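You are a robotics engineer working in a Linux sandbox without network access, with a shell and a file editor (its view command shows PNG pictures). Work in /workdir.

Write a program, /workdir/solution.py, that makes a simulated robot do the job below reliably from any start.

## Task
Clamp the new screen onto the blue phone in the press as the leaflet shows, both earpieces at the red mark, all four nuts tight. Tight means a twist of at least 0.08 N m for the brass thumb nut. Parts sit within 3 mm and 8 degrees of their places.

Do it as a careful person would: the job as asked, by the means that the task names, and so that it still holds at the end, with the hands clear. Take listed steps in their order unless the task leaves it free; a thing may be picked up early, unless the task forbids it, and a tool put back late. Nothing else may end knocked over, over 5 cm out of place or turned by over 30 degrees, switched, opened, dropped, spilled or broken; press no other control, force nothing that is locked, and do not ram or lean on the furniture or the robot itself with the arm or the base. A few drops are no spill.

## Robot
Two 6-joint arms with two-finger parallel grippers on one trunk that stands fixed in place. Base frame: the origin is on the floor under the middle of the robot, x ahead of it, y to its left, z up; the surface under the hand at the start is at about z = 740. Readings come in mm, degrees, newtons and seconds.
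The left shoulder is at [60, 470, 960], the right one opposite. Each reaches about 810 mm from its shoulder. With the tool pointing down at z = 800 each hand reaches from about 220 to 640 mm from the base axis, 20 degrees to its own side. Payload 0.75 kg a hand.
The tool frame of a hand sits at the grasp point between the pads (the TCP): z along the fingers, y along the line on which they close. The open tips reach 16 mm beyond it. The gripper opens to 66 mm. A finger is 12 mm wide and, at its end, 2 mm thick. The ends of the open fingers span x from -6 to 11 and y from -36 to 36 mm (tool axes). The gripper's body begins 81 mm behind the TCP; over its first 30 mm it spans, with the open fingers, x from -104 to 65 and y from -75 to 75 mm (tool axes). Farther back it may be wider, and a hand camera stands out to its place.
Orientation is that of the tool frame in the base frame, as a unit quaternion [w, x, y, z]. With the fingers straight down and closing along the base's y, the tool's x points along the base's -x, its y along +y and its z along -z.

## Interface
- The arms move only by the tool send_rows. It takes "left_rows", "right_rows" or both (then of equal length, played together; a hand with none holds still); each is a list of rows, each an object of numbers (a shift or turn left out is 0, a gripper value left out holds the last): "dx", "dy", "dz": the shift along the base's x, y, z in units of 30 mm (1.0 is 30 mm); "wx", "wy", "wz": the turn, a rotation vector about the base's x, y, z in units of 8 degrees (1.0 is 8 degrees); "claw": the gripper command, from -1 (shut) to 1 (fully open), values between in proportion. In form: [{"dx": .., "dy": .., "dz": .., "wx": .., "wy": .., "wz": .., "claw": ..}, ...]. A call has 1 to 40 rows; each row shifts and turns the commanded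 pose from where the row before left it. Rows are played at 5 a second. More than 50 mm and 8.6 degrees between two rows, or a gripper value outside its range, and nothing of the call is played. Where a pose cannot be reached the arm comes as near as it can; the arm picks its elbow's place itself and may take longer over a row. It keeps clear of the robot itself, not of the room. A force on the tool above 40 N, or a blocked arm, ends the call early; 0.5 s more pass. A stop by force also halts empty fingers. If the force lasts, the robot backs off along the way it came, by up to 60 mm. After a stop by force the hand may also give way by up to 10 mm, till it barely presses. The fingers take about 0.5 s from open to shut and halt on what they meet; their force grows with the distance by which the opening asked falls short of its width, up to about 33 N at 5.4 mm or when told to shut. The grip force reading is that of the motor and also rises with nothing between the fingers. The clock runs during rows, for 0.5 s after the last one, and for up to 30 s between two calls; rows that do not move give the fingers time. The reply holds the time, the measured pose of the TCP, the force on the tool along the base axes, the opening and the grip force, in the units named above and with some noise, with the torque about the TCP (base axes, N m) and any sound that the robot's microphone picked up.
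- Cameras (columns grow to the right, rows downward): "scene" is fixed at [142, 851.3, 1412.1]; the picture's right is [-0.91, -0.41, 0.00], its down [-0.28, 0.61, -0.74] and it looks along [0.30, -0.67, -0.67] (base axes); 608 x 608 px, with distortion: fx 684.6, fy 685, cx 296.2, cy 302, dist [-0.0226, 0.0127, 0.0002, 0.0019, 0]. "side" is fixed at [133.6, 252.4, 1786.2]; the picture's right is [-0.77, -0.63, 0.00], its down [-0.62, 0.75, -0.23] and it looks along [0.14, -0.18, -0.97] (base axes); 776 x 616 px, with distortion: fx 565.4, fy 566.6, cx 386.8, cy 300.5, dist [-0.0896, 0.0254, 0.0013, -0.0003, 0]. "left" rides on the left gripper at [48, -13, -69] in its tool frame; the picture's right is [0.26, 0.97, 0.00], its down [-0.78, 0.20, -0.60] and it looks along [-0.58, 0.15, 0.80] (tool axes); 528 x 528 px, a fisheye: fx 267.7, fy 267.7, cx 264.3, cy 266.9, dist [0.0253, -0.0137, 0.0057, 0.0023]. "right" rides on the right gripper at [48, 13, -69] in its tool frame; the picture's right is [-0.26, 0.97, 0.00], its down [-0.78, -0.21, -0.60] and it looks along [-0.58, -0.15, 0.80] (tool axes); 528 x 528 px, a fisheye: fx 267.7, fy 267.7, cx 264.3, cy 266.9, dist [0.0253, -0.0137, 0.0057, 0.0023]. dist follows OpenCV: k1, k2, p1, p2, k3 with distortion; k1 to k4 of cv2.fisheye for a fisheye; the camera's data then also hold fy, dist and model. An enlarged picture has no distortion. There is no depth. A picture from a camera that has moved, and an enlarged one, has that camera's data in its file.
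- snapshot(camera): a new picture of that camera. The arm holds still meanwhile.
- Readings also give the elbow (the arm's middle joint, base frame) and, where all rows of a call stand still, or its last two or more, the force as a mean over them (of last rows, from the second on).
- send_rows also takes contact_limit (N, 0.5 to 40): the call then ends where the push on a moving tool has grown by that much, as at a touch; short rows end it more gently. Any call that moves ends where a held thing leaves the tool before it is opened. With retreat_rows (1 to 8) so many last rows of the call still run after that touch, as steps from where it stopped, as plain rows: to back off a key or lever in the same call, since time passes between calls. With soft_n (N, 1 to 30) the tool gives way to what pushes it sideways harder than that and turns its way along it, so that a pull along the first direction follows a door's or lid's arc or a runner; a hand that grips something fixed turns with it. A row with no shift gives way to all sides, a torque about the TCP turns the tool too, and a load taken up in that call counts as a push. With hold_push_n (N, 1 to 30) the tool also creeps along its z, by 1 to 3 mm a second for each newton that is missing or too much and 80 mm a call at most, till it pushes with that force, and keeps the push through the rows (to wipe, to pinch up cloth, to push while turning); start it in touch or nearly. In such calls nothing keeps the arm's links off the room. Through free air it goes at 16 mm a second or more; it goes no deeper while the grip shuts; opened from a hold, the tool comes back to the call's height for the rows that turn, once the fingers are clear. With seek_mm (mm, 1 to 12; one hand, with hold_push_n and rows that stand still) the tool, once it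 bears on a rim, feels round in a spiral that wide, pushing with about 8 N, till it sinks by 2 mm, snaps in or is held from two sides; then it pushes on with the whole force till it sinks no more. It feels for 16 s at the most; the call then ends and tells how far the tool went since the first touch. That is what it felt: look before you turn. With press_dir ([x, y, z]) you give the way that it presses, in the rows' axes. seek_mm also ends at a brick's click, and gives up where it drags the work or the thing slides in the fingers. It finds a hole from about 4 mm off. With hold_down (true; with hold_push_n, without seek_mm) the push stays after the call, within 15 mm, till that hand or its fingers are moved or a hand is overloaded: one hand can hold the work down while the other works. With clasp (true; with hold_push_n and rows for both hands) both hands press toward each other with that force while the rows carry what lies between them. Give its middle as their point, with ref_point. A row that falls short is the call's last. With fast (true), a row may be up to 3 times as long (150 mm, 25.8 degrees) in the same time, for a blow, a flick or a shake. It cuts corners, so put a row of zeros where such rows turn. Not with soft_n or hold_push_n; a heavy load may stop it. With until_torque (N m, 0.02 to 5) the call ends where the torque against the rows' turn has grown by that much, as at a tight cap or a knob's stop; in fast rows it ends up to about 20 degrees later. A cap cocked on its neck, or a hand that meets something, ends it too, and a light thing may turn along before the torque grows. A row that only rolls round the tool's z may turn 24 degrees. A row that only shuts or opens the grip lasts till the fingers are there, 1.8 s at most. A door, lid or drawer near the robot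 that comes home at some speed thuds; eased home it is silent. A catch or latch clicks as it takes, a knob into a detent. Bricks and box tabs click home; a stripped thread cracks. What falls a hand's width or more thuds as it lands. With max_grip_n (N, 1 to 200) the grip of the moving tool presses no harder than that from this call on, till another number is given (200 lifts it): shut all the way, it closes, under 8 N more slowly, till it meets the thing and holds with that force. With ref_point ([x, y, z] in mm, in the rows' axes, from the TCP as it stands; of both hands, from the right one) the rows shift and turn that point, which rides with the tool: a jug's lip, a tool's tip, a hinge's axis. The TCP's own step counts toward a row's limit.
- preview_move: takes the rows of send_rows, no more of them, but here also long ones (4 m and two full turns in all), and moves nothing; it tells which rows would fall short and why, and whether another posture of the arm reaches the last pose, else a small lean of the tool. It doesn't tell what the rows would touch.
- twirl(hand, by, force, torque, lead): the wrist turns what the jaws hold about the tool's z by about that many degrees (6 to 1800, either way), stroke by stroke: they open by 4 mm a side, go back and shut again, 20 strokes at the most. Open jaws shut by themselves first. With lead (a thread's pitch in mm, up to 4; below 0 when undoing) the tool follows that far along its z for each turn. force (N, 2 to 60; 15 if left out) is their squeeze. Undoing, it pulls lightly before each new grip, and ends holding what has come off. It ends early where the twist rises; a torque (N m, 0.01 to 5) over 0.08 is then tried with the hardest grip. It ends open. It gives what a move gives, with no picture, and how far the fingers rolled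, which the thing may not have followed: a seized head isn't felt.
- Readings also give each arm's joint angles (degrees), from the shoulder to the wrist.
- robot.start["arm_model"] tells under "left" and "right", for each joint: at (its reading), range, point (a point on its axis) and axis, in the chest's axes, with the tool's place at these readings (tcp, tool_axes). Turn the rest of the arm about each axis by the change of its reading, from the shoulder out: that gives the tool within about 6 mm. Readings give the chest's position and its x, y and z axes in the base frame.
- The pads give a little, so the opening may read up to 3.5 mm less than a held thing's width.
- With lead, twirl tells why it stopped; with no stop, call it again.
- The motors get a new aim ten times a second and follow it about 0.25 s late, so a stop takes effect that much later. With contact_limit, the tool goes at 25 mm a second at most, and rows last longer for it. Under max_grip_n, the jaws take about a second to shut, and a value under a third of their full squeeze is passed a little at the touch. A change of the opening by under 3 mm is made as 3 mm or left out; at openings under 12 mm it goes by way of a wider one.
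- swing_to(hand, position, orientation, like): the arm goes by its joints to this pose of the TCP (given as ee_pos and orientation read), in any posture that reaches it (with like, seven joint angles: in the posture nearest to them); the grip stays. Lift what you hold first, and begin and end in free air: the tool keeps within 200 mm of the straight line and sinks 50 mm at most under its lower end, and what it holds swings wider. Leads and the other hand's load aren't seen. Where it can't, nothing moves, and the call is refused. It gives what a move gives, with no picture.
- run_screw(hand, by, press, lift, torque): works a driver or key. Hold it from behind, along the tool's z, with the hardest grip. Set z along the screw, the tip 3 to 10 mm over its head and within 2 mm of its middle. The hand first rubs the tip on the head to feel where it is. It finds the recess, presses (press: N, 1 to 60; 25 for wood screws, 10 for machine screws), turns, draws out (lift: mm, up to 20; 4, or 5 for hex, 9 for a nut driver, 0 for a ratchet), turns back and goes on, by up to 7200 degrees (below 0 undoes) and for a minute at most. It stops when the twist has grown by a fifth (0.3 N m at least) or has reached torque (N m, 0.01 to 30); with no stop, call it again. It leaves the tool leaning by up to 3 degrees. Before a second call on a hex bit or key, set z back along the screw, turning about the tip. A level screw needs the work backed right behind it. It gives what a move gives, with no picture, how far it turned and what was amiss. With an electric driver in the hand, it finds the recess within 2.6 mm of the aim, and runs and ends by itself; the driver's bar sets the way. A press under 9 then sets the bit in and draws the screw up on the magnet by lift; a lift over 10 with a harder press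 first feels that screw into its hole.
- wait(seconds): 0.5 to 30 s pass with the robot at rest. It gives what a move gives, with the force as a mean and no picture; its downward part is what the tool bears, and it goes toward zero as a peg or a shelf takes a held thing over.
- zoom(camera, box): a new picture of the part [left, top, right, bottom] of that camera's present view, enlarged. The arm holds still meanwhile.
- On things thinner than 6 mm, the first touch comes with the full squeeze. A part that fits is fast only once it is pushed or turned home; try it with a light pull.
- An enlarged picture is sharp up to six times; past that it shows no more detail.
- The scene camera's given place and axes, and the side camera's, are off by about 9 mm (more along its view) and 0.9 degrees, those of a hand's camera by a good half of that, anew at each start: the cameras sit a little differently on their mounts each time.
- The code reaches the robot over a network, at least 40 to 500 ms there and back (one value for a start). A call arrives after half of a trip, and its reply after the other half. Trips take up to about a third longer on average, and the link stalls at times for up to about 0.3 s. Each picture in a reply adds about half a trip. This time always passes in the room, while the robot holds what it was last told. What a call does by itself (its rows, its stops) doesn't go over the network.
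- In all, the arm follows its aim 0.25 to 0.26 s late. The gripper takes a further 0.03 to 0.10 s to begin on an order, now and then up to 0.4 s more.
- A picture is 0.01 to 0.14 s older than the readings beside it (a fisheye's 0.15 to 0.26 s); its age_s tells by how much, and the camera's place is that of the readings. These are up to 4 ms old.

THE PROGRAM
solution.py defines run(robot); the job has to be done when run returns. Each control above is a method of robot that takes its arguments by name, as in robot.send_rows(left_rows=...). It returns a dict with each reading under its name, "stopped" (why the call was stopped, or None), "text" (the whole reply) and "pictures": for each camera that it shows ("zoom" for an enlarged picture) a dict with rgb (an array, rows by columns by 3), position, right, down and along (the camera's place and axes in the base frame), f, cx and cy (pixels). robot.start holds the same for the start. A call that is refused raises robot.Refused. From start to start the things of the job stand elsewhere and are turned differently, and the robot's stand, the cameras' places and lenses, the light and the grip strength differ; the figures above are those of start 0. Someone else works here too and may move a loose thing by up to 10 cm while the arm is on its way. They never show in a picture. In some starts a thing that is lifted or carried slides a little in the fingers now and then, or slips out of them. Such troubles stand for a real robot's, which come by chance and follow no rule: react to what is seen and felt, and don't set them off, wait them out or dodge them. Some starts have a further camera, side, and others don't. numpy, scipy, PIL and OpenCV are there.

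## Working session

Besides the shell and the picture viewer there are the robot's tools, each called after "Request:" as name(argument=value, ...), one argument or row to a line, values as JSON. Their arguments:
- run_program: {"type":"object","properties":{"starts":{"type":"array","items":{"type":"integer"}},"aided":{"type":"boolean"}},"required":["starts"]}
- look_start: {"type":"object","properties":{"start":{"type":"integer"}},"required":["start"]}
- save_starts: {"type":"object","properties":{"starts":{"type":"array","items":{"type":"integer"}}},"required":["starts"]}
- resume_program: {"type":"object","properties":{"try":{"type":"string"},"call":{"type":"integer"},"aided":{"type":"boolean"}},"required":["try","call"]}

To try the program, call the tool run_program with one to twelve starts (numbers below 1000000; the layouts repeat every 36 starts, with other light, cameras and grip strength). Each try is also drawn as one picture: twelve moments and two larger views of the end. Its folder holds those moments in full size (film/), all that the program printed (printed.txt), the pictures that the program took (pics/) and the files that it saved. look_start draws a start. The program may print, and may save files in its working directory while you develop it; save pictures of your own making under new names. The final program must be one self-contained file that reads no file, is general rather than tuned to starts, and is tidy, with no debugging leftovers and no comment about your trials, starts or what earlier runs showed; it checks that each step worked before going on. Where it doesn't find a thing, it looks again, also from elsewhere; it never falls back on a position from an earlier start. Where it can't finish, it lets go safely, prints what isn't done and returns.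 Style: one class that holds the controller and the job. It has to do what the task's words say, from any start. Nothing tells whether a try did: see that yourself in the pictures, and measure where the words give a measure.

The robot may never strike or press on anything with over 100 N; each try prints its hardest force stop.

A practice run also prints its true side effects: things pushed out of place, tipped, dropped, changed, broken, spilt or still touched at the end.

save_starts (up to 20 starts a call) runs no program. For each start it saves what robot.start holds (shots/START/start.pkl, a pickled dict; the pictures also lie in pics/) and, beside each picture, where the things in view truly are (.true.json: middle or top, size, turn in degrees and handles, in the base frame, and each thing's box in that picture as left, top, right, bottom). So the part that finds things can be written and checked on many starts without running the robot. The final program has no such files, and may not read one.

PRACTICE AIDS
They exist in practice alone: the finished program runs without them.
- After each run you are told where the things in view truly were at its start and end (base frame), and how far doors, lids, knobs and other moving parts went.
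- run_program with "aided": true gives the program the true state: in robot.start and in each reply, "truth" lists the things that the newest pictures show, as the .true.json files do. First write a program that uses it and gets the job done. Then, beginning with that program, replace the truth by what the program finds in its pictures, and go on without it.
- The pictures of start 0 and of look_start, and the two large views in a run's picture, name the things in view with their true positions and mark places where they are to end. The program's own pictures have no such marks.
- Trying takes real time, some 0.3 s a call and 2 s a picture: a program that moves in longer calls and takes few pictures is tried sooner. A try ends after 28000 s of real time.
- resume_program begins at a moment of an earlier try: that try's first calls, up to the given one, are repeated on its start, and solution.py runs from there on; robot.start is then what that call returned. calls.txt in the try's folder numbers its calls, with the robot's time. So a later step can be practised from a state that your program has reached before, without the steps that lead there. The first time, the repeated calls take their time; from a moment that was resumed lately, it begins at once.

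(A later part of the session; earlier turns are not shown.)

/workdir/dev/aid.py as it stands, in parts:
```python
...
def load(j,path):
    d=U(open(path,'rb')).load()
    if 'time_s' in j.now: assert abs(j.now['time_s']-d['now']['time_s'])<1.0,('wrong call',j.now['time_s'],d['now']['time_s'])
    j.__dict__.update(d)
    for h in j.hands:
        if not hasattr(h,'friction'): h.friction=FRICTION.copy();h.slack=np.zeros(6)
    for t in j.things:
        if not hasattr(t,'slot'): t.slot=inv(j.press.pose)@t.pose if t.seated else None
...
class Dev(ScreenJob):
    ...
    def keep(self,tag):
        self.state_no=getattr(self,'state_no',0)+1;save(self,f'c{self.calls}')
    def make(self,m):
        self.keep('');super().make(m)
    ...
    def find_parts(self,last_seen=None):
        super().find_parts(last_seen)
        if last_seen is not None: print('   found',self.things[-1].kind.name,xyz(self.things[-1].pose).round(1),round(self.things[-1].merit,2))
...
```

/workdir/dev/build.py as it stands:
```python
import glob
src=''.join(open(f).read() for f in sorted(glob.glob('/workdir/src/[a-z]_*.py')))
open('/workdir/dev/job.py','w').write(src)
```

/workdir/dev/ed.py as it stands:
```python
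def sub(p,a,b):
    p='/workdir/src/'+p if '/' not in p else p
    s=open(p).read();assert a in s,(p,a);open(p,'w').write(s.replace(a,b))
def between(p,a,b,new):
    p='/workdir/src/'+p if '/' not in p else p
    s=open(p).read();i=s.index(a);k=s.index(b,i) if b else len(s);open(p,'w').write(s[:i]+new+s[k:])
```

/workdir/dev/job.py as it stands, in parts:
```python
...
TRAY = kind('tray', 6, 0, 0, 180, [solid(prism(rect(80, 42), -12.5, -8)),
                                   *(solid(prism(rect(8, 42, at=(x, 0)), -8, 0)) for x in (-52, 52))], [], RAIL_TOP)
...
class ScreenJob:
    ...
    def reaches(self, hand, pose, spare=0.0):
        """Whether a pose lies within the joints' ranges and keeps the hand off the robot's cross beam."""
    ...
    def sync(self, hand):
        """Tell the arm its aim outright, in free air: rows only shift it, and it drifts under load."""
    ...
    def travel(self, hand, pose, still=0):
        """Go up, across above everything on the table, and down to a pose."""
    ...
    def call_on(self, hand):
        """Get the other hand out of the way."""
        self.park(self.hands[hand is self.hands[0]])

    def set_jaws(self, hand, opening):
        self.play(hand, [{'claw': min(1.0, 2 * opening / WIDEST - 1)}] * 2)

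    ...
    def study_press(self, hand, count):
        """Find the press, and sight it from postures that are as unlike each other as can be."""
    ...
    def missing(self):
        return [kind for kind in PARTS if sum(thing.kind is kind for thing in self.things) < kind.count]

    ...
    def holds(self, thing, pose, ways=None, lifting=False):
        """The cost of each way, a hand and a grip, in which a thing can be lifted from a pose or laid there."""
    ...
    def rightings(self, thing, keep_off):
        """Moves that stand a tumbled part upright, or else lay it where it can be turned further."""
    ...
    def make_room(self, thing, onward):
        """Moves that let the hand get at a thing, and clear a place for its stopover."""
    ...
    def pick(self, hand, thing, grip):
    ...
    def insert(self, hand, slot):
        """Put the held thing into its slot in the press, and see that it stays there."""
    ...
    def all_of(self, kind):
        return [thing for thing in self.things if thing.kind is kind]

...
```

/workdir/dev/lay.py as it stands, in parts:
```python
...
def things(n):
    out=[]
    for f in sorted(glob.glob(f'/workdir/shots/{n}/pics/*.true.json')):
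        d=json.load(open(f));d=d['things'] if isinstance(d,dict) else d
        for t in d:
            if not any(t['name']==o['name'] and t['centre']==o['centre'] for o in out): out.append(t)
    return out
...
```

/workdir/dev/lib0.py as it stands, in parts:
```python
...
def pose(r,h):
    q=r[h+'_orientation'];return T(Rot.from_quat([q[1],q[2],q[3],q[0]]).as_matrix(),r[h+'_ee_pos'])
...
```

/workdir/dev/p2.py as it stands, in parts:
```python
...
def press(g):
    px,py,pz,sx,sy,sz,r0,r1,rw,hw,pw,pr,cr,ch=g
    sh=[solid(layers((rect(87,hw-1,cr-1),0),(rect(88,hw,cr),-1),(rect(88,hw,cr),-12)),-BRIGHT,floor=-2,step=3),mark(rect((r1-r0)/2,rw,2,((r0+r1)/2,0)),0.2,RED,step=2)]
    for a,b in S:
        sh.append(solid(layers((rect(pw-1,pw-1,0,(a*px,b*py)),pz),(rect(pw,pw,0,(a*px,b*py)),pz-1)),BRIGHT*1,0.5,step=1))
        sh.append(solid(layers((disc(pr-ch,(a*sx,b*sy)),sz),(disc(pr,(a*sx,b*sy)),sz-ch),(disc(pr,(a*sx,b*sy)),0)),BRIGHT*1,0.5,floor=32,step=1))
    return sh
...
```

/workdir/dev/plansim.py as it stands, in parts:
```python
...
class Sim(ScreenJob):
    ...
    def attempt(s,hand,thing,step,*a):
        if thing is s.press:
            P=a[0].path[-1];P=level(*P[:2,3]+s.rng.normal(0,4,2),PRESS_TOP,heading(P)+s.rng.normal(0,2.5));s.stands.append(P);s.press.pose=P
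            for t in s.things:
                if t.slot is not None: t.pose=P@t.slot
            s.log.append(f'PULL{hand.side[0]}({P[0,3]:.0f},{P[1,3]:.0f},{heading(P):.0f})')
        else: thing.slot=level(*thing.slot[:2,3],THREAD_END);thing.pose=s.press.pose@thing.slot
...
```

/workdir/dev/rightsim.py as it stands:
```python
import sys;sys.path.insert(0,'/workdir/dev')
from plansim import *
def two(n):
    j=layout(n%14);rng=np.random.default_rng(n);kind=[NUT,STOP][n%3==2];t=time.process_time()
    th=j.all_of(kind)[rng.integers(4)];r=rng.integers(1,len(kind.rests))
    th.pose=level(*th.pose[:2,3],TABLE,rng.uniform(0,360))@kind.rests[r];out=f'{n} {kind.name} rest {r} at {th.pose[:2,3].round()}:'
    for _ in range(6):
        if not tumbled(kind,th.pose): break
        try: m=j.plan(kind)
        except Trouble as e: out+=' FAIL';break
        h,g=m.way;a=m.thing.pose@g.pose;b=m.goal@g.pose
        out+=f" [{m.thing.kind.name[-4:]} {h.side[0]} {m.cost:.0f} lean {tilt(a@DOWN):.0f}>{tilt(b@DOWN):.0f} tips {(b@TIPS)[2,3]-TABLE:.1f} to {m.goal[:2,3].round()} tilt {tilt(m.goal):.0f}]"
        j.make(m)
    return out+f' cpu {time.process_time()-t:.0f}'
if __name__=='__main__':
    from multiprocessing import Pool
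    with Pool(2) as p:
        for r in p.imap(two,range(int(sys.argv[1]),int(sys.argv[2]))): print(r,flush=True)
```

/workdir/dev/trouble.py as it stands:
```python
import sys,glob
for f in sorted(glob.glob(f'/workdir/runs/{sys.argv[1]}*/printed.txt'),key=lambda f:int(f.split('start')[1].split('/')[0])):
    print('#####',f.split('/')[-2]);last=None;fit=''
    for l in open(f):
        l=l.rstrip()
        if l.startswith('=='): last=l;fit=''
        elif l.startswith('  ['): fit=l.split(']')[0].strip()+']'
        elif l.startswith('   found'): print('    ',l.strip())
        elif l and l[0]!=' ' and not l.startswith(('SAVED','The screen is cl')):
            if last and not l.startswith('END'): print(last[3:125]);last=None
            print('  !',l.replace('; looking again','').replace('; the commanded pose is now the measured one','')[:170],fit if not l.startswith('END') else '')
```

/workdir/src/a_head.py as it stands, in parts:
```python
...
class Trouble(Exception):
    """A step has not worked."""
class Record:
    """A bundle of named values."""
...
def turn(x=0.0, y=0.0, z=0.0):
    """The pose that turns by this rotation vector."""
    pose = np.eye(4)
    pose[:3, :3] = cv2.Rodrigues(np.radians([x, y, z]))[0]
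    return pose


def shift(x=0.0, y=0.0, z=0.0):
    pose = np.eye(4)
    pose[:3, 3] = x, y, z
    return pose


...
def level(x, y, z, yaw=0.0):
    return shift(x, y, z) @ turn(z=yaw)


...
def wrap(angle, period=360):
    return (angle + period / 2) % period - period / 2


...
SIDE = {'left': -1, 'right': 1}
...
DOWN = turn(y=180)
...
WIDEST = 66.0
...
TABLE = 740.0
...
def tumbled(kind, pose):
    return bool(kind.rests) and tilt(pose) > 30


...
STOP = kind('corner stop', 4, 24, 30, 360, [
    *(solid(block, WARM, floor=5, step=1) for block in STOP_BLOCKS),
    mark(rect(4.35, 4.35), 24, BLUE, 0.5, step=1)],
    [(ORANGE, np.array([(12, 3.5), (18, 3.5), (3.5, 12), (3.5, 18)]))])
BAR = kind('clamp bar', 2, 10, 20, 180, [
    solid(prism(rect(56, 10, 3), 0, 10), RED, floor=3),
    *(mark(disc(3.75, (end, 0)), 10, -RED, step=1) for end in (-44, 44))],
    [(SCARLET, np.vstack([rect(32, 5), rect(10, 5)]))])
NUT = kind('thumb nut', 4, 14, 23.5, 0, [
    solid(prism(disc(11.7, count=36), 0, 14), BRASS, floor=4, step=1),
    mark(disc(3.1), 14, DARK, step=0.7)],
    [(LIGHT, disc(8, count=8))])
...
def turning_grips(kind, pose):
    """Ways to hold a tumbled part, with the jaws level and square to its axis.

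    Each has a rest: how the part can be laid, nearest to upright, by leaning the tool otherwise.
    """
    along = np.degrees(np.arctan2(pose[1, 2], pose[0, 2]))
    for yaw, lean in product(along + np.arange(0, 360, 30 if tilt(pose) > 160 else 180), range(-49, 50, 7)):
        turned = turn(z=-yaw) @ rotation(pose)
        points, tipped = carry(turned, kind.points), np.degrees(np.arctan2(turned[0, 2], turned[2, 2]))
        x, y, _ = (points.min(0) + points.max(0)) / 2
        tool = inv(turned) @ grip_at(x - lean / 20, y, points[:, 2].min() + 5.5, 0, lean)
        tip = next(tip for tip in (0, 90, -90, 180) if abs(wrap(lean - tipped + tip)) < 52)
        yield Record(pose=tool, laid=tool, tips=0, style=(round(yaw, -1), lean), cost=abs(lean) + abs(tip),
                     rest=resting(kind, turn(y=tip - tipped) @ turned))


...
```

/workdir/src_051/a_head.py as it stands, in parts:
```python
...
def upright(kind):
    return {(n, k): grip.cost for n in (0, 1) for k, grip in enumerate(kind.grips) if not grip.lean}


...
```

```bash
cd /workdir; python3 - <<'E'
s=open('/workdir/dev/aid.py').read()
s=s.replace("    j.__dict__.update(d)\n","    j.__dict__.update(d)\n    for t in j.trays: t.kind=TRAY\n")
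open('/workdir/dev/aid.py','w').write(s)
E
OMP_NUM_THREADS=1 timeout 560 python3 dev/rightsim.py 0 24 2>&1 | tail -30
```

```text
0 thumb nut rest 2 at [ 285. -137.]: [ nut r 102 lean 42>48 tips 4.9 to [ 360. -180.] tilt 0] cpu 11
1 thumb nut rest 2 at [ 404. -302.]: [ nut r 104 lean 42>48 tips 4.9 to [ 345. -195.] tilt 0] cpu 12
2 corner stop rest 2 at [295. 372.]: [stop l 87 lean 42>48 tips 9.9 to [328. 146.] tilt 0] cpu 10
3 thumb nut rest 1 at [413. -46.]: [ nut r 0 lean 0>38 tips 4.6 to [ 330. -180.] tilt 0] cpu 16
4 thumb nut rest 3 at [ 436. -244.]: [ nut r 308 lean 42>48 tips 9.6 to [ 321. -183.] tilt 90] [ nut r 100 lean 49>41 tips 4.6 to [ 330. -180.] tilt 0] cpu 15
5 corner stop rest 4 at [427. 254.]: [stop l 85 lean 42>48 tips 9.9 to [361. 184.] tilt 0] cpu 5
6 thumb nut rest 2 at [333.  30.]: [ nut l 222 lean 0>0 tips 5.5 to [352. 195.] tilt 90] [ nut l 87 lean 42>48 tips 4.9 to [315. 210.] tilt 0] cpu 19
7 thumb nut rest 2 at [ 414. -238.]: [ nut r 222 lean 0>0 tips 5.5 to [ 338. -195.] tilt 90] [ nut r 85 lean 42>48 tips 4.9 to [ 360. -210.] tilt 0] cpu 25
8 corner stop rest 2 at [429. 313.]: [stop l 222 lean 0>0 tips 5.5 to [351. 220.] tilt 90] [stop l 85 lean 42>48 tips 9.9 to [377. 199.] tilt 0] cpu 12
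9 thumb nut rest 3 at [ 287. -204.]: [ nut r 308 lean 42>48 tips 9.6 to [ 363. -216.] tilt 90] [ nut r 100 lean 49>41 tips 4.6 to [ 345. -210.] tilt 0] cpu 25
10 thumb nut rest 3 at [ 334. -102.]: [ nut r 309 lean 42>48 tips 9.6 to [ 366. -168.] tilt 90] [ nut r 84 lean 42>48 tips 4.9 to [ 375. -180.] tilt 0] cpu 26
11 corner stop rest 1 at [282. 372.]: [stop l 235 lean 0>0 tips 5.5 to [363. 228.] tilt 90] [stop l 96 lean 42>48 tips 9.9 to [312. 237.] tilt 0] cpu 18
12 thumb nut rest 1 at [ 438. -164.]: FAIL cpu 0
13 thumb nut rest 3 at [357. -23.]: [ nut l 316 lean 42>48 tips 9.6 to [306. 168.] tilt 90] [ nut l 100 lean 49>41 tips 4.6 to [360. 255.] tilt 0] cpu 23
14 corner stop rest 4 at [317. 282.]: [stop l 230 lean 0>0 tips 5.5 to [351. 261.] tilt 90] [stop l 224 lean 0>0 tips 5.5 to [357. 288.] tilt 90] [stop l 94 lean 42>48 tips 9.9 to [299. 251.] tilt 0] cpu 24
15 thumb nut rest 3 at [ 398. -104.]: [ nut r 307 lean 42>48 tips 9.6 to [ 351. -183.] tilt 90] [ nut r 86 lean 42>48 tips 4.9 to [ 345. -195.] tilt 0] cpu 23
16 thumb nut rest 2 at [ 323. -162.]: [ nut l 98 lean 49>41 tips 4.6 to [345. 225.] tilt 0] cpu 17
17 corner stop rest 4 at [389. 451.]: [stop l 85 lean 42>48 tips 9.9 to [346. 154.] tilt 0] cpu 7
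18 thumb nut rest 2 at [ 399. -171.]: [ nut r 87 lean 42>48 tips 4.9 to [ 390. -180.] tilt 0] cpu 14
19 thumb nut rest 2 at [ 423. -403.]: FAIL cpu 0
20 corner stop rest 2 at [420.  40.]: [stop l 92 lean 42>48 tips 9.9 to [328. 191.] tilt 0] cpu 6
21 thumb nut rest 3 at [ 287. -353.]: [ nut r 308 lean 42>48 tips 9.6 to [ 363. -216.] tilt 90] [ nut r 98 lean 42>48 tips 4.9 to [ 360. -225.] tilt 0] cpu 26
22 thumb nut rest 2 at [393. -95.]: [ nut l 84 lean 42>48 tips 4.9 to [360. 180.] tilt 0] cpu 16
23 corner stop rest 3 at [291.  42.]: [stop l 222 lean 0>0 tips 5.5 to [336. 157.] tilt 90] [stop l 90 lean 42>48 tips 9.9 to [331. 176.] tilt 0] cpu 22
```

```bash
cd /workdir; PYTHONPATH=dev python3 - <<'E'
from ed import *
sub('a_head.py','''        tip = next(tip for tip in (0, 90, -90, 180) if abs(wrap(lean - tipped + tip)) < 52)
        yield Record(pose=tool, laid=tool, tips=0, style=(round(yaw, -1), lean), cost=abs(lean) + abs(tip),''','''        tip = next(tip for tip in (0, 90, -90, 180) if abs(wrap(lean - tipped + tip)) < 52)
        cost = max(abs(lean), abs(wrap(lean - tipped + tip))) + abs(tip)
        yield Record(pose=tool, laid=tool, tips=0, style=(round(yaw, -1), lean), cost=cost,''')
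E
python3 dev/build.py; cat > dev/drop.py <<'E'
import sys; sys.path.insert(0,'/workdir/dev')
from aid import *
def run(robot):
    j=Dev(robot);rng=np.random.default_rng(int(abs(robot.start['left_ee_pos'][0])*10))
    try:
        for h in j.hands: j.sync(h)
        for h in reversed(j.hands): j.call_on(h);j.study_press(h,6)
        j.find_parts()
        for i,kind in enumerate([NUT,STOP,NUT,BAR,STOP,NUT,NUT]):
            opts=[(t,c) for t in j.all_of(kind) if not tumbled(kind,t.pose) for c in [j.holds(t,t.pose,j.upright(kind),True)] if c]
            if not opts: continue
            thing,c=opts[rng.integers(len(opts))];hand,grip=min(c,key=c.get)
            def drop():
                j.pick(hand,thing,grip)
                for _ in range(300):
                    spot=j.press.pose[:2,3]+rng.uniform(-50,50,2) if i==6 else np.array([j.stands[0][0,3]-rng.uniform(60,130),-SIDE[hand.side]*rng.uniform(60,300)])
                    tool=level(*spot,TABLE+rng.uniform(95,125),rng.uniform(0,360))@turn(y=rng.uniform(0,45))@DOWN
                    if j.reaches(hand,tool,5) and j.reaches(hand,shift(z=50)@tool,5): break
                j.travel(hand,tool);j.set_jaws(hand,WIDEST);print(f"== t{j.now['time_s']:.0f} DROP",kind.name,'at',tool[:3,3].round());raise Trouble('dropped')
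            try:
                j.attempt(hand,thing,drop)
                for _ in range(6):
                    T=[t for t in j.things if tumbled(t.kind,t.pose)]
                    if not T: break
                    moves=j.rightings(T[0],np.False_) or j.make_room(T[0],j.upright(kind))
                    if not moves: print('NO RIGHTING');j.keep('');j.things.remove(T[0]);kind.count-=1;break
                    j.make(min(moves,key=lambda m:m.cost))
            except Trouble as e:
                print('LOST',e)
                for k in j.missing(): k.count=len(j.all_of(k))
    except Exception:
        import traceback;traceback.print_exc(file=sys.stdout)
    print('END t',j.now['time_s'],'calls',j.calls,'cpu',round(time.process_time()))
    print('\n'*3000)
E
cp dev/drop.py solution.py
```

```text
(no output)
```

Request:
run_program(
  starts=[17,4,8,10,11,12],
)

```text
start 17: the program ran to its end; ended at 915 s after 448 calls; force stops 0; side effects: press stop2 on the floor; picture: runs/052_start17/film.png
truly, at the start (base frame, mm): screen press middle [540.0, 141.0, 772.0], turned -93.0 degrees; orange corner stop middle [375.0, 470.0, 752.0], turned 54.0 degrees; orange corner stop middle [453.0, 280.0, 752.0], turned -23.0 degrees; orange corner stop middle [365.0, 375.0, 752.0], turned -57.0 degrees; orange corner stop middle [398.0, 244.0, 752.0], turned 16.0 degrees; green rubber pad middle [635.0, 480.0, 754.0], turned -97.0 degrees; open blue phone middle [625.0, 395.0, 757.0], turned -97.0 degrees; white screen bezel middle [615.0, 310.0, 754.0], turned -97.0 degrees; new phone screen middle [566.0, -29.0, 754.0], turned -101.0 degrees; yellow rubber pad middle [550.0, -114.0, 756.0], turned -101.0 degrees; pressure plate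 middle [533.0, -198.0, 758.0], turned -101.0 degrees; red clamp bar middle [376.0, 108.0, 745.0], turned 86.0 degrees; red clamp bar middle [329.0, -111.0, 745.0], turned -81.0 degrees; brass thumb nut middle [377.0, -6.0, 747.0], turned -161.0 degrees; brass thumb nut middle [404.0, -65.0, 747.0], turned -117.0 degrees; brass thumb nut middle [405.0, -184.0, 747.0], turned -70.0 degrees
truly, at the end (base frame, mm): screen press middle [540.0, 141.0, 772.0], turned -93.0 degrees; orange corner stop middle [375.0, 470.0, 752.0], turned 54.0 degrees; orange corner stop middle [188.0, -36.0, 56.0], turned -106.0 degrees; orange corner stop middle [373.0, 262.0, 14.0], turned -146.0 degrees; orange corner stop middle [398.0, 244.0, 752.0], turned 16.0 degrees; green rubber pad middle [635.0, 480.0, 754.0], turned -97.0 degrees; open blue phone middle [625.0, 395.0, 757.0], turned -97.0 degrees; white screen bezel middle [615.0, 310.0, 754.0], turned -97.0 degrees; new phone screen middle [566.0, -29.0, 754.0], turned -101.0 degrees; yellow rubber pad middle [550.0, -114.0, 756.0], turned -101.0 degrees; pressure plate middle [533.0, -198.0, 758.0], turned -101.0 degrees; red clamp bar middle [482.0, 80.0, 759.0], turned -112.0 degrees; red clamp bar middle [314.0, -111.0, 745.0], turned -72.0 degrees; brass thumb nut middle [377.0, -6.0, 747.0], turned -161.0 degrees; brass thumb nut middle [366.0, -208.0, 747.0], turned 14.0 degrees; brass thumb nut middle [405.0, -184.0, 747.0], turned -70.0 degrees

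start 4: the program ran to its end; ended at 1038 s after 513 calls; force stops 0; side effects: none; picture: runs/052_start4/film.png
truly, at the start (base frame, mm): screen press middle [472.0, 53.0, 772.0], turned -99.0 degrees; orange corner stop middle [358.0, 413.0, 752.0], turned -101.0 degrees; orange corner stop middle [288.0, 212.0, 752.0], turned 75.0 degrees; orange corner stop middle [338.0, 215.0, 752.0], turned 177.0 degrees; orange corner stop middle [354.0, 343.0, 752.0], turned 107.0 degrees; green rubber pad middle [509.0, 376.0, 754.0], turned -102.0 degrees; open blue phone middle [491.0, 292.0, 757.0], turned -102.0 degrees; white screen bezel middle [474.0, 208.0, 754.0], turned -102.0 degrees; new phone screen middle [570.0, -97.0, 754.0], turned -87.0 degrees; yellow rubber pad middle [575.0, -182.0, 756.0], turned -87.0 degrees; pressure plate middle [580.0, -268.0, 758.0], turned -87.0 degrees; red clamp bar middle [318.0, -91.0, 745.0], turned 118.0 degrees; red clamp bar middle [336.0, -267.0, 745.0], turned -104.0 degrees; brass thumb nut middle [426.0, -90.0, 747.0], turned -166.0 degrees; brass thumb nut middle [404.0, -176.0, 747.0], turned -125.0 degrees; brass thumb nut middle [442.0, -243.0, 747.0], turned -1.0 degrees
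truly, at the end (base frame, mm): screen press middle [472.0, 53.0, 772.0], turned -99.0 degrees; orange corner stop middle [385.0, 320.0, 752.0], turned 138.0 degrees; orange corner stop middle [288.0, 212.0, 752.0], turned 75.0 degrees; orange corner stop middle [324.0, 178.0, 752.0], turned 48.0 degrees; orange corner stop middle [354.0, 343.0, 752.0], turned 107.0 degrees; green rubber pad middle [509.0, 376.0, 754.0], turned -102.0 degrees; open blue phone middle [491.0, 292.0, 757.0], turned -102.0 degrees; white screen bezel middle [474.0, 208.0, 754.0], turned -102.0 degrees; new phone screen middle [572.0, -97.0, 754.0], turned -87.0 degrees; yellow rubber pad middle [576.0, -183.0, 756.0], turned -87.0 degrees; pressure plate middle [581.0, -268.0, 758.0], turned -87.0 degrees; red clamp bar middle [318.0, -91.0, 745.0], turned 118.0 degrees; red clamp bar middle [386.0, -98.0, 745.0], turned 130.0 degrees; brass thumb nut middle [429.0, -82.0, 747.0], turned -166.0 degrees; brass thumb nut middle [404.0, -177.0, 747.0], turned -123.0 degrees; brass thumb nut middle [307.0, -179.0, 747.0], turned 73.0 degrees

start 8: the program ran to its end; ended at 2588 s after 1348 calls; force stops 1, the hardest at 40 N; side effects: press stop1 on the floor; picture: runs/052_start8/film.png
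truly, at the start (base frame, mm): screen press middle [465.0, -4.0, 772.0], turned -97.0 degrees; orange corner stop middle [432.0, -125.0, 752.0], turned -80.0 degrees; orange corner stop middle [294.0, 174.0, 752.0], turned -48.0 degrees; orange corner stop middle [305.0, 249.0, 752.0], turned -34.0 degrees; orange corner stop middle [318.0, 34.0, 752.0], turned 21.0 degrees; green rubber pad middle [428.0, 321.0, 754.0], turned -79.0 degrees; open blue phone middle [444.0, 237.0, 757.0], turned -79.0 degrees; white screen bezel middle [460.0, 152.0, 754.0], turned -79.0 degrees; new phone screen middle [556.0, -166.0, 754.0], turned -93.0 degrees; yellow rubber pad middle [552.0, -252.0, 756.0], turned -93.0 degrees; pressure plate middle [547.0, -337.0, 758.0], turned -93.0 degrees; red clamp bar middle [313.0, -167.0, 745.0], turned -131.0 degrees; red clamp bar middle [336.0, -322.0, 745.0], turned -83.0 degrees; brass thumb nut middle [312.0, -88.0, 747.0], turned -98.0 degrees; brass thumb nut middle [416.0, -244.0, 747.0], turned 167.0 degrees; brass thumb nut middle [400.0, -187.0, 747.0], turned -144.0 degrees
truly, at the end (base frame, mm): screen press middle [465.0, -4.0, 772.0], turned -97.0 degrees; orange corner stop middle [432.0, -125.0, 752.0], turned -80.0 degrees; orange corner stop middle [59.0, 967.0, 15.0], turned 56.0 degrees; orange corner stop middle [302.0, 263.0, 752.0], turned -66.0 degrees; orange corner stop middle [331.0, 124.0, 752.0], turned -45.0 degrees; green rubber pad middle [428.0, 321.0, 754.0], turned -79.0 degrees; open blue phone middle [444.0, 237.0, 757.0], turned -79.0 degrees; white screen bezel middle [460.0, 152.0, 754.0], turned -79.0 degrees; new phone screen middle [556.0, -166.0, 754.0], turned -93.0 degrees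; yellow rubber pad middle [552.0, -252.0, 756.0], turned -93.0 degrees; pressure plate middle [547.0, -337.0, 758.0], turned -93.0 degrees; red clamp bar middle [384.0, -139.0, 756.0], turned -100.0 degrees; red clamp bar middle [336.0, -322.0, 745.0], turned -83.0 degrees; brass thumb nut middle [326.0, -196.0, 747.0], turned 61.0 degrees; brass thumb nut middle [416.0, -244.0, 747.0], turned 167.0 degrees; brass thumb nut middle [320.0, 186.0, 752.0], turned -62.0 degrees

start 10: the program ran to its end; ended at 1079 s after 518 calls; force stops 0; side effects: none; picture: runs/052_start10/film.png
truly, at the start (base frame, mm): screen press middle [419.0, 52.0, 772.0], turned -88.0 degrees; orange corner stop middle [289.0, 162.0, 752.0], turned 157.0 degrees; orange corner stop middle [376.0, 216.0, 752.0], turned -177.0 degrees; orange corner stop middle [270.0, 41.0, 752.0], turned -91.0 degrees; orange corner stop middle [383.0, 357.0, 752.0], turned -140.0 degrees; green rubber pad middle [511.0, 357.0, 754.0], turned -92.0 degrees; open blue phone middle [508.0, 271.0, 757.0], turned -92.0 degrees; white screen bezel middle [504.0, 185.0, 754.0], turned -92.0 degrees; new phone screen middle [520.0, -105.0, 754.0], turned -87.0 degrees; yellow rubber pad middle [525.0, -191.0, 756.0], turned -87.0 degrees; pressure plate middle [530.0, -277.0, 758.0], turned -87.0 degrees; red clamp bar middle [263.0, -114.0, 745.0], turned -93.0 degrees; red clamp bar middle [364.0, -326.0, 745.0], turned 11.0 degrees; brass thumb nut middle [280.0, -16.0, 747.0], turned -24.0 degrees; brass thumb nut middle [330.0, -60.0, 747.0], turned -145.0 degrees; brass thumb nut middle [328.0, -147.0, 747.0], turned 61.0 degrees
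truly, at the end (base frame, mm):

start 11: the program ran to its end; ended at 1156 s after 578 calls; force stops 0; side effects: none; picture: runs/052_start11/film.png
truly, at the start (base frame, mm): screen press middle [437.0, 53.0, 772.0], turned -94.0 degrees; orange corner stop middle [301.0, -26.0, 752.0], turned -151.0 degrees; orange corner stop middle [367.0, 375.0, 752.0], turned -17.0 degrees; orange corner stop middle [277.0, 46.0, 752.0], turned 1.0 degrees; orange corner stop middle [365.0, 187.0, 752.0], turned -115.0 degrees; green rubber pad middle [523.0, 360.0, 754.0], turned -90.0 degrees; open blue phone middle [523.0, 274.0, 757.0], turned -90.0 degrees; white screen bezel middle [523.0, 188.0, 754.0], turned -90.0 degrees; new phone screen middle [532.0, -100.0, 754.0], turned -93.0 degrees; yellow rubber pad middle [527.0, -186.0, 756.0], turned -93.0 degrees; pressure plate middle [523.0, -272.0, 758.0], turned -93.0 degrees; red clamp bar middle [289.0, 142.0, 745.0], turned 76.0 degrees; red clamp bar middle [255.0, -183.0, 745.0], turned 119.0 degrees; brass thumb nut middle [332.0, -103.0, 747.0], turned -6.0 degrees; brass thumb nut middle [327.0, -204.0, 747.0], turned -72.0 degrees; brass thumb nut middle [363.0, -311.0, 747.0], turned -68.0 degrees
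truly, at the end (base frame, mm): screen press middle [437.0, 53.0, 772.0], turned -94.0 degrees; orange corner stop middle [301.0, -26.0, 752.0], turned -151.0 degrees; orange corner stop middle [348.0, 246.0, 752.0], turned -149.0 degrees; orange corner stop middle [339.0, 141.0, 752.0], turned 80.0 degrees; orange corner stop middle [410.0, 203.0, 752.0], turned 178.0 degrees; green rubber pad middle [523.0, 360.0, 754.0], turned -90.0 degrees; open blue phone middle [523.0, 274.0, 757.0], turned -90.0 degrees; white screen bezel middle [523.0, 188.0, 754.0], turned -90.0 degrees; new phone screen middle [533.0, -101.0, 754.0], turned -93.0 degrees; yellow rubber pad middle [529.0, -186.0, 756.0], turned -93.0 degrees; pressure plate middle [525.0, -272.0, 758.0], turned -93.0 degrees; red clamp bar middle [367.0, 175.0, 745.0], turned 137.0 degrees; red clamp bar middle [255.0, -183.0, 745.0], turned 119.0 degrees; brass thumb nut middle [295.0, 393.0, 752.0], turned 127.0 degrees; brass thumb nut middle [327.0, -204.0, 747.0], turned -72.0 degrees; brass thumb nut middle [363.0, -311.0, 747.0], turned -68.0 degrees

start 12: the program ran to its end; ended at 783 s after 346 calls; force stops 0; side effects: none; picture: runs/052_start12/film.png
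truly, at the start (base frame, mm): screen press middle [433.0, 15.0, 772.0], turned -89.0 degrees; orange corner stop middle [347.0, 196.0, 752.0], turned -33.0 degrees; orange corner stop middle [293.0, 139.0, 752.0], turned 161.0 degrees; orange corner stop middle [305.0, -87.0, 752.0], turned -150.0 degrees; orange corner stop middle [283.0, 372.0, 752.0], turned 159.0 degrees; green rubber pad middle [467.0, 329.0, 754.0], turned -80.0 degrees; open blue phone middle [482.0, 244.0, 757.0], turned -80.0 degrees; white screen bezel middle [496.0, 159.0, 754.0], turned -80.0 degrees; new phone screen middle [462.0, -161.0, 754.0], turned -75.0 degrees; yellow rubber pad middle [484.0, -244.0, 756.0], turned -75.0 degrees; pressure plate middle [506.0, -327.0, 758.0], turned -75.0 degrees; red clamp bar middle [282.0, 28.0, 745.0], turned 82.0 degrees; red clamp bar middle [290.0, -276.0, 745.0], turned 84.0 degrees; brass thumb nut middle [300.0, -173.0, 747.0], turned 70.0 degrees; brass thumb nut middle [215.0, -119.0, 747.0], turned -137.0 degrees; brass thumb nut middle [339.0, -303.0, 747.0], turned 37.0 degrees
truly, at the end (base frame, mm): screen press middle [433.0, 15.0, 772.0], turned -89.0 degrees; orange corner stop middle [324.0, 97.0, 752.0], turned 91.0 degrees; orange corner stop middle [293.0, 139.0, 752.0], turned 161.0 degrees; orange corner stop middle [305.0, -87.0, 752.0], turned -150.0 degrees; orange corner stop middle [283.0, 372.0, 752.0], turned 159.0 degrees; green rubber pad middle [467.0, 329.0, 754.0], turned -80.0 degrees; open blue phone middle [482.0, 244.0, 757.0], turned -80.0 degrees; white screen bezel middle [496.0, 159.0, 754.0], turned -80.0 degrees; new phone screen middle [462.0, -161.0, 754.0], turned -75.0 degrees; yellow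 rubber pad middle [484.0, -244.0, 756.0], turned -75.0 degrees; pressure plate middle [506.0, -327.0, 758.0], turned -75.0 degrees; red clamp bar middle [282.0, 28.0, 745.0], turned 82.0 degrees; red clamp bar middle [286.0, -242.0, 745.0], turned 86.0 degrees; brass thumb nut middle [331.0, -180.0, 747.0], turned 129.0 degrees; brass thumb nut middle [215.0, -119.0, 747.0], turned -137.0 degrees; brass thumb nut middle [449.0, -28.0, 761.0], turned 123.0 degrees
```

```bash
cd /workdir && python3 dev/trouble.py 052 | head -150
```

```text
##### 052_start4
t199 DROP thumb nut at [ 402. -155.  843.]
  ! dropped 
     found thumb nut [ 420.7 -114.9  753.7   -5.6  179.2   -1.4] 0.98
t388 thumb nut R tilt90 (np.float64(120.0), 42) cost 97 from [ 303. -186.  752.   30.] to [ 390. -225.   37.]
  ! the thumb nut is not where it was [18]
     found thumb nut [ 306.3 -177.2  754.9  -75.4   68.4   78.5] 0.88
t528 DROP corner stop at [353. 221. 843.]
  ! dropped 
     found corner stop [ 381.8  328.6  740.    -0.    -0.  -132.1] 0.9
t588 DROP thumb nut at [351. -80. 856.]
  ! dropped 
     found thumb nut [ 358.3 -211.   741.2    0.2   -1.    10.2] 0.97
t640 DROP clamp bar at [396. -85. 835.]
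  ! dropped 
     found clamp bar [ 374.7 -101.5  740.     0.     0.   125.3] 0.95
  ! the corner stop is not where it was [33]
     found corner stop [ 319.6  187.2  740.    -0.    -0.  -132.9] 0.88
t724 DROP thumb nut at [ 368. -124.  839.]
  ! dropped 
     found thumb nut [ 266.2 -166.3  751.7 -112.4   26.7  112.4] 0.95
t872 DROP thumb nut at [435.   2. 853.]
  ! dropped 
     found thumb nut [392.4 -81.  789.3   2.9 174.3 -16.1] 0.72
t902 thumb nut R tilt168 (np.float64(-40.0), 42) cost 312 from [392. -81. 789. -16.] to [ 303. -201.   62.]
  ! the thumb nut is not where it was [50]
     found thumb nut [ 475.3 -142.3  755.4   81.3   64.1  -85.7] 0.82
  ! END t 1038.0 calls 513 cpu 169 
##### 052_start8
t189 DROP thumb nut at [ 384. -163.  858.]
  ! dropped 
     found thumb nut [ 379.6 -170.9  740.7   -0.3   -0.7    2.4] 0.92
t244 DROP corner stop at [387. 164. 843.]
  ! dropped 
     found corner stop [ 337.7  162.9  761.9  121.1   12.4 -121.1] 0.81
t328 corner stop L tilt90 (np.float64(-150.0), 42) cost 97 from [ 339.  144.  762. -110.] to [329. 116.  30.]
  ! the corner stop is not where it was [10]
     found corner stop [351.2 125.4 761.1 -96.4 -69.4 117.3] 0.82
t409 corner stop L tilt90 (np.float64(-150.0), 42) cost 97 from [351. 125. 761. 117.] to [341. 118. -15.]
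  ! the fingers have missed the corner stop [16]
     found corner stop [329.5 116.8 761.1 -53.6  72.6 -13.4] 0.72
t674 DROP thumb nut at [396. -73. 845.]
  ! dropped 
     found thumb nut [ 276.8 -216.3  754.1   33.5   84.1  -44.9] 0.83
t741 thumb nut R tilt88 (np.float64(-50.0), 42) cost 96 from [ 277. -216.  754.  -45.] to [ 330. -180.  -37.]
  ! the right arm was stopped: stopped in row 3 (right hand): the force on the tool passed its limit at 40 N (the readings are from after the stop) [34]
     found thumb nut [ 293.6 -242.7  790.3   76.4   45.   -98.4] 0.75
t841 thumb nut R tilt76 (np.float64(60.0), 7) cost 243 from [ 294. -243.  790.  -98.] to [ 336. -213.  110.]
  ! the thumb nut is not where it was [44]
     found thumb nut [ 275.6 -218.7  751.7   38.3   84.   -38.3] 0.91
t989 DROP clamp bar at [ 398. -170.  862.]
  ! dropped 
     found clamp bar [ 387.8 -137.9  744.9   -4.3    7.    81.5] 0.91
t1034 DROP corner stop at [373. 226. 862.]
  ! dropped 
     found corner stop [ 446.6  258.3  746.6 -126.9  -12.8 -113.1] 0.79
  ! NO RIGHTING [75]
  ! the thumb nut is not where it was [76]
     found thumb nut [ 445.6 -163.5  751.7  -91.3   51.8   91.3] 0.85
t1421 thumb nut R tilt90 (np.float64(0.0), -49) cost 101 from [ 337. -150.  752. -127.] to [ 330. -150.  -90.]
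  ! the thumb nut is not where it was [87]
     found thumb nut [ 336.5 -141.3  751.7 -127.     0.6  127. ] 0.98
t1460 thumb nut R tilt90 (np.float64(360.0), -49) cost 101 from [ 336. -141.  752.  127.] to [ 330. -150.  -90.]
  ! the thumb nut has slipped [93]
     found thumb nut [ 331.9 -133.7  751.7  124.4    6.  -124.4] 0.98
t1532 thumb nut R tilt90 (np.float64(10.0), -49) cost 101 from [ 332. -134.  752. -124.] to [ 330. -150.  -90.]
  ! the fingers have missed the thumb nut [97]
     found thumb nut [ 331.2 -127.2  751.7  124.4    6.2 -124.4] 0.98
t1586 thumb nut R tilt90 (np.float64(10.0), -49) cost 101 from [ 331. -127.  752. -124.] to [ 330. -150.  -90.]
  ! the fingers have missed the thumb nut [100]
     found thumb nut [ 289.9   98.2  751.7  121.7   11.4 -121.7] 0.98
t1764 thumb nut L tilt90 (np.float64(-170.0), -7) cost 243 from [ 290.   98.  752. -122.] to [ 321.  198. -110.]
  ! the thumb nut is not where it was [115]
     found thumb nut [ 384.5 -168.9  742.9  -26.8   31.2   84.7] 0.74
t1905 thumb nut L tilt90 (np.float64(30.0), -49) cost 101 from [ 321.  198.  752. -110.] to [300. 180. 120.]
  ! the fingers have missed the thumb nut [128]
  ! the left arm was stopped: stopped in row 2 (left hand): the held thing left the tool [128]
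     found thumb nut [ 323.5  188.9  751.7  111.7   27.7 -111.7] 0.99
t1963 thumb nut R tilt37 (np.float64(260.0), -21) cost 45 from [ 385. -169.  743.   85.] to [ 375. -240.  -57.]
  ! the thumb nut is not where it was [130]
  ! a thumb nut is not to be found [154]
  ! LOST a thumb nut is not to be found [178]
  ! END t 2587.2 calls 1348 cpu 506 
##### 052_start10
t210 DROP thumb nut at [ 360. -168.  851.]
  ! dropped 
     found thumb nut [ 356.5 -133.   754.     0.3  180.    -0. ] 0.99
t376 DROP corner stop at [296. 188. 839.]
  ! dropped 
     found corner stop [252.2 319.2 750.6  93.5 -71.3 115.6] 0.84
t498 DROP thumb nut at [ 324. -223.  838.]
  ! dropped 
     found thumb nut [ 259.6 -415.1  754.     3.9  180.    -0. ] 0.99
t657 thumb nut R tilt90 (np.float64(300.0), -49) cost 105 from [ 393. -186.  752.   91.] to [ 360. -240.   90.]
  ! the right arm was stopped: stopped in row 5 (right hand): the held thing left the tool [34]
     found clamp bar [ 261.9 -113.4  740.     0.     0.    83.1] 1.0
t772 DROP corner stop at [351. 145. 848.]
  ! dropped 
     found corner stop [254.1  59.9 761.1  30.2 101.2 -92.9] 0.86
t914 DROP thumb nut at [ 321. -179.  842.]
  ! dropped 
     found thumb nut [ 286.7 -211.7  754.    -4.   180.     0. ] 0.99
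t1050 DROP thumb nut at [423.  28. 850.]
  ! dropped 
     found thumb nut [ 340.6 -181.3  738.6    1.2   -1.2   -2.2] 0.88
  ! END t 1078.4 calls 518 cpu 187 
##### 052_start11
t205 DROP thumb nut at [ 365. -105.  852.]
  ! dropped 
     found thumb nut [ 442.1 -128.4  741.6    0.6   -1.5   -9.9] 0.99
t278 DROP corner stop at [370. 289. 853.]
  ! dropped 
     found corner stop [263.7 380.9 747.9 104.  -38.  104. ] 0.81
t391 DROP thumb nut at [ 366. -176.  840.]
  ! dropped 
     found thumb nut [ 466.6 -223.6  747.5   49.1    1.3 -158.3] 0.9
  ! NO RIGHTING [14]
t450 DROP clamp bar at [343. 198. 862.]
  ! dropped 
  ! a clamp bar is not to be found 
  ! LOST a clamp bar is not to be found 
t870 DROP corner stop at [360. 138. 861.]
  ! dropped 
     found corner stop [332.8 150.3 740.   -0.   -0.  -99.6] 0.93
t925 DROP thumb nut at [ 341. -145.  853.]
  ! dropped 
     found thumb nut [ 435.9 -234.8  756.2  -23.4  177.4   -1.3] 0.95
t1069 DROP thumb nut at [450.  26. 851.]
  ! dropped 
     found thumb nut [454.4  42.  769.5 -50.6  76.6  50.6] 0.76
  ! END t 1155.5 calls 578 cpu 173 
##### 052_start12
t219 DROP thumb nut at [ 352. -153.  843.]
  ! dropped 
     found thumb nut [ 378.7 -230.9  754.    -2.9  180.     0. ] 0.99
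t392 DROP corner stop at [309. 243. 854.]
  ! dropped 
     found corner stop [382.5 251.2 741.   -1.9  -2.3 104.1] 0.95
t458 DROP thumb nut at [ 329. -203.  838.]
  ! dropped 
     found thumb nut [ 376.4 -212.7  740.9   -1.2    1.3   -2.3] 0.99
t514 DROP clamp bar at [ 316. -186.  861.]
  ! dropped 
     found clamp bar [ 286.1 -240.   740.     0.     0.    87.1] 0.99
t573 DROP corner stop at [352. 188. 837.]
  ! dropped 
     found corner stop [315.2 105.4 740.    0.    0.  -88.7] 0.96
t642 DROP thumb nut at [ 356. -174.  848.]
  ! dropped 
     found thumb nut [ 381.6 -332.9  751.7   70.5   68.5  -70.5] 0.98Exception ignored on flushing sys.stdout:
BrokenPipeError: [Errno 32] Broken pipe
```

```bash
cd /workdir && wc -l src/*.py dev/*.py && cat dev/drop.py && ls runs | tail -20
```

```text
   662 src/a_head.py
   207 src/b_control.py
   124 src/c_look.py
    87 src/d_find.py
   190 src/e_plan.py
   243 src/f_handle.py
   186 src/g_job.py
   157 dev/aid.py
     3 dev/build.py
     5 dev/callno.py
   210 dev/core.py
    27 dev/det.py
    12 dev/drives.py
    34 dev/drop.py
     6 dev/ed.py
    11 dev/fits.py
    10 dev/full.py
    35 dev/geo.py
    21 dev/ins.py
  1699 dev/job.py
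    21 dev/lay.py
   109 dev/lib0.py
    18 dev/map.py
    19 dev/p2.py
    33 dev/p3.py
    12 dev/pics.py
    56 dev/plansim.py
    19 dev/plot.py
    12 dev/rawpic.py
    18 dev/rightsim.py
    13 dev/shapes.py
    13 dev/sheet.py
    11 dev/trouble.py
    21 dev/viz.py
  4304 total
import sys; sys.path.insert(0,'/workdir/dev')
from aid import *
def run(robot):
    j=Dev(robot);rng=np.random.default_rng(int(abs(robot.start['left_ee_pos'][0])*10))
    try:
        for h in j.hands: j.sync(h)
        for h in reversed(j.hands): j.call_on(h);j.study_press(h,6)
        j.find_parts()
        for i,kind in enumerate([NUT,STOP,NUT,BAR,STOP,NUT,NUT]):
            opts=[(t,c) for t in j.all_of(kind) if not tumbled(kind,t.pose) for c in [j.holds(t,t.pose,j.upright(kind),True)] if c]
            if not opts: continue
            thing,c=opts[rng.integers(len(opts))];hand,grip=min(c,key=c.get)
            def drop():
                j.pick(hand,thing,grip)
                for _ in range(300):
                    spot=j.press.pose[:2,3]+rng.uniform(-50,50,2) if i==6 else np.array([j.stands[0][0,3]-rng.uniform(60,130),-SIDE[hand.side]*rng.uniform(60,300)])
                    tool=level(*spot,TABLE+rng.uniform(95,125),rng.uniform(0,360))@turn(y=rng.uniform(0,45))@DOWN
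                    if j.reaches(hand,tool,5) and j.reaches(hand,shift(z=50)@tool,5): break
                j.travel(hand,tool);j.set_jaws(hand,WIDEST);print(f"== t{j.now['time_s']:.0f} DROP",kind.name,'at',tool[:3,3].round());raise Trouble('dropped')
            try:
                j.attempt(hand,thing,drop)
                for _ in range(6):
                    T=[t for t in j.things if tumbled(t.kind,t.pose)]
                    if not T: break
                    moves=j.rightings(T[0],np.False_) or j.make_room(T[0],j.upright(kind))
                    if not moves: print('NO RIGHTING');j.keep('');j.things.remove(T[0]);kind.count-=1;break
                    j.make(min(moves,key=lambda m:m.cost))
            except Trouble as e:
                print('LOST',e)
                for k in j.missing(): k.count=len(j.all_of(k))
    except Exception:
        import traceback;traceback.print_exc(file=sys.stdout)
    print('END t',j.now['time_s'],'calls',j.calls,'cpu',round(time.process_time()))
    print('\n'*3000)
049_start9
050_start13
051_start14
051_start15
051_start17
051_start36
051_start37
051_start39
051_start42
051_start44
051_start45
051_start49
051_start52
051_start7
052_start10
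052_start11
052_start12
052_start17
052_start4
052_start8
```

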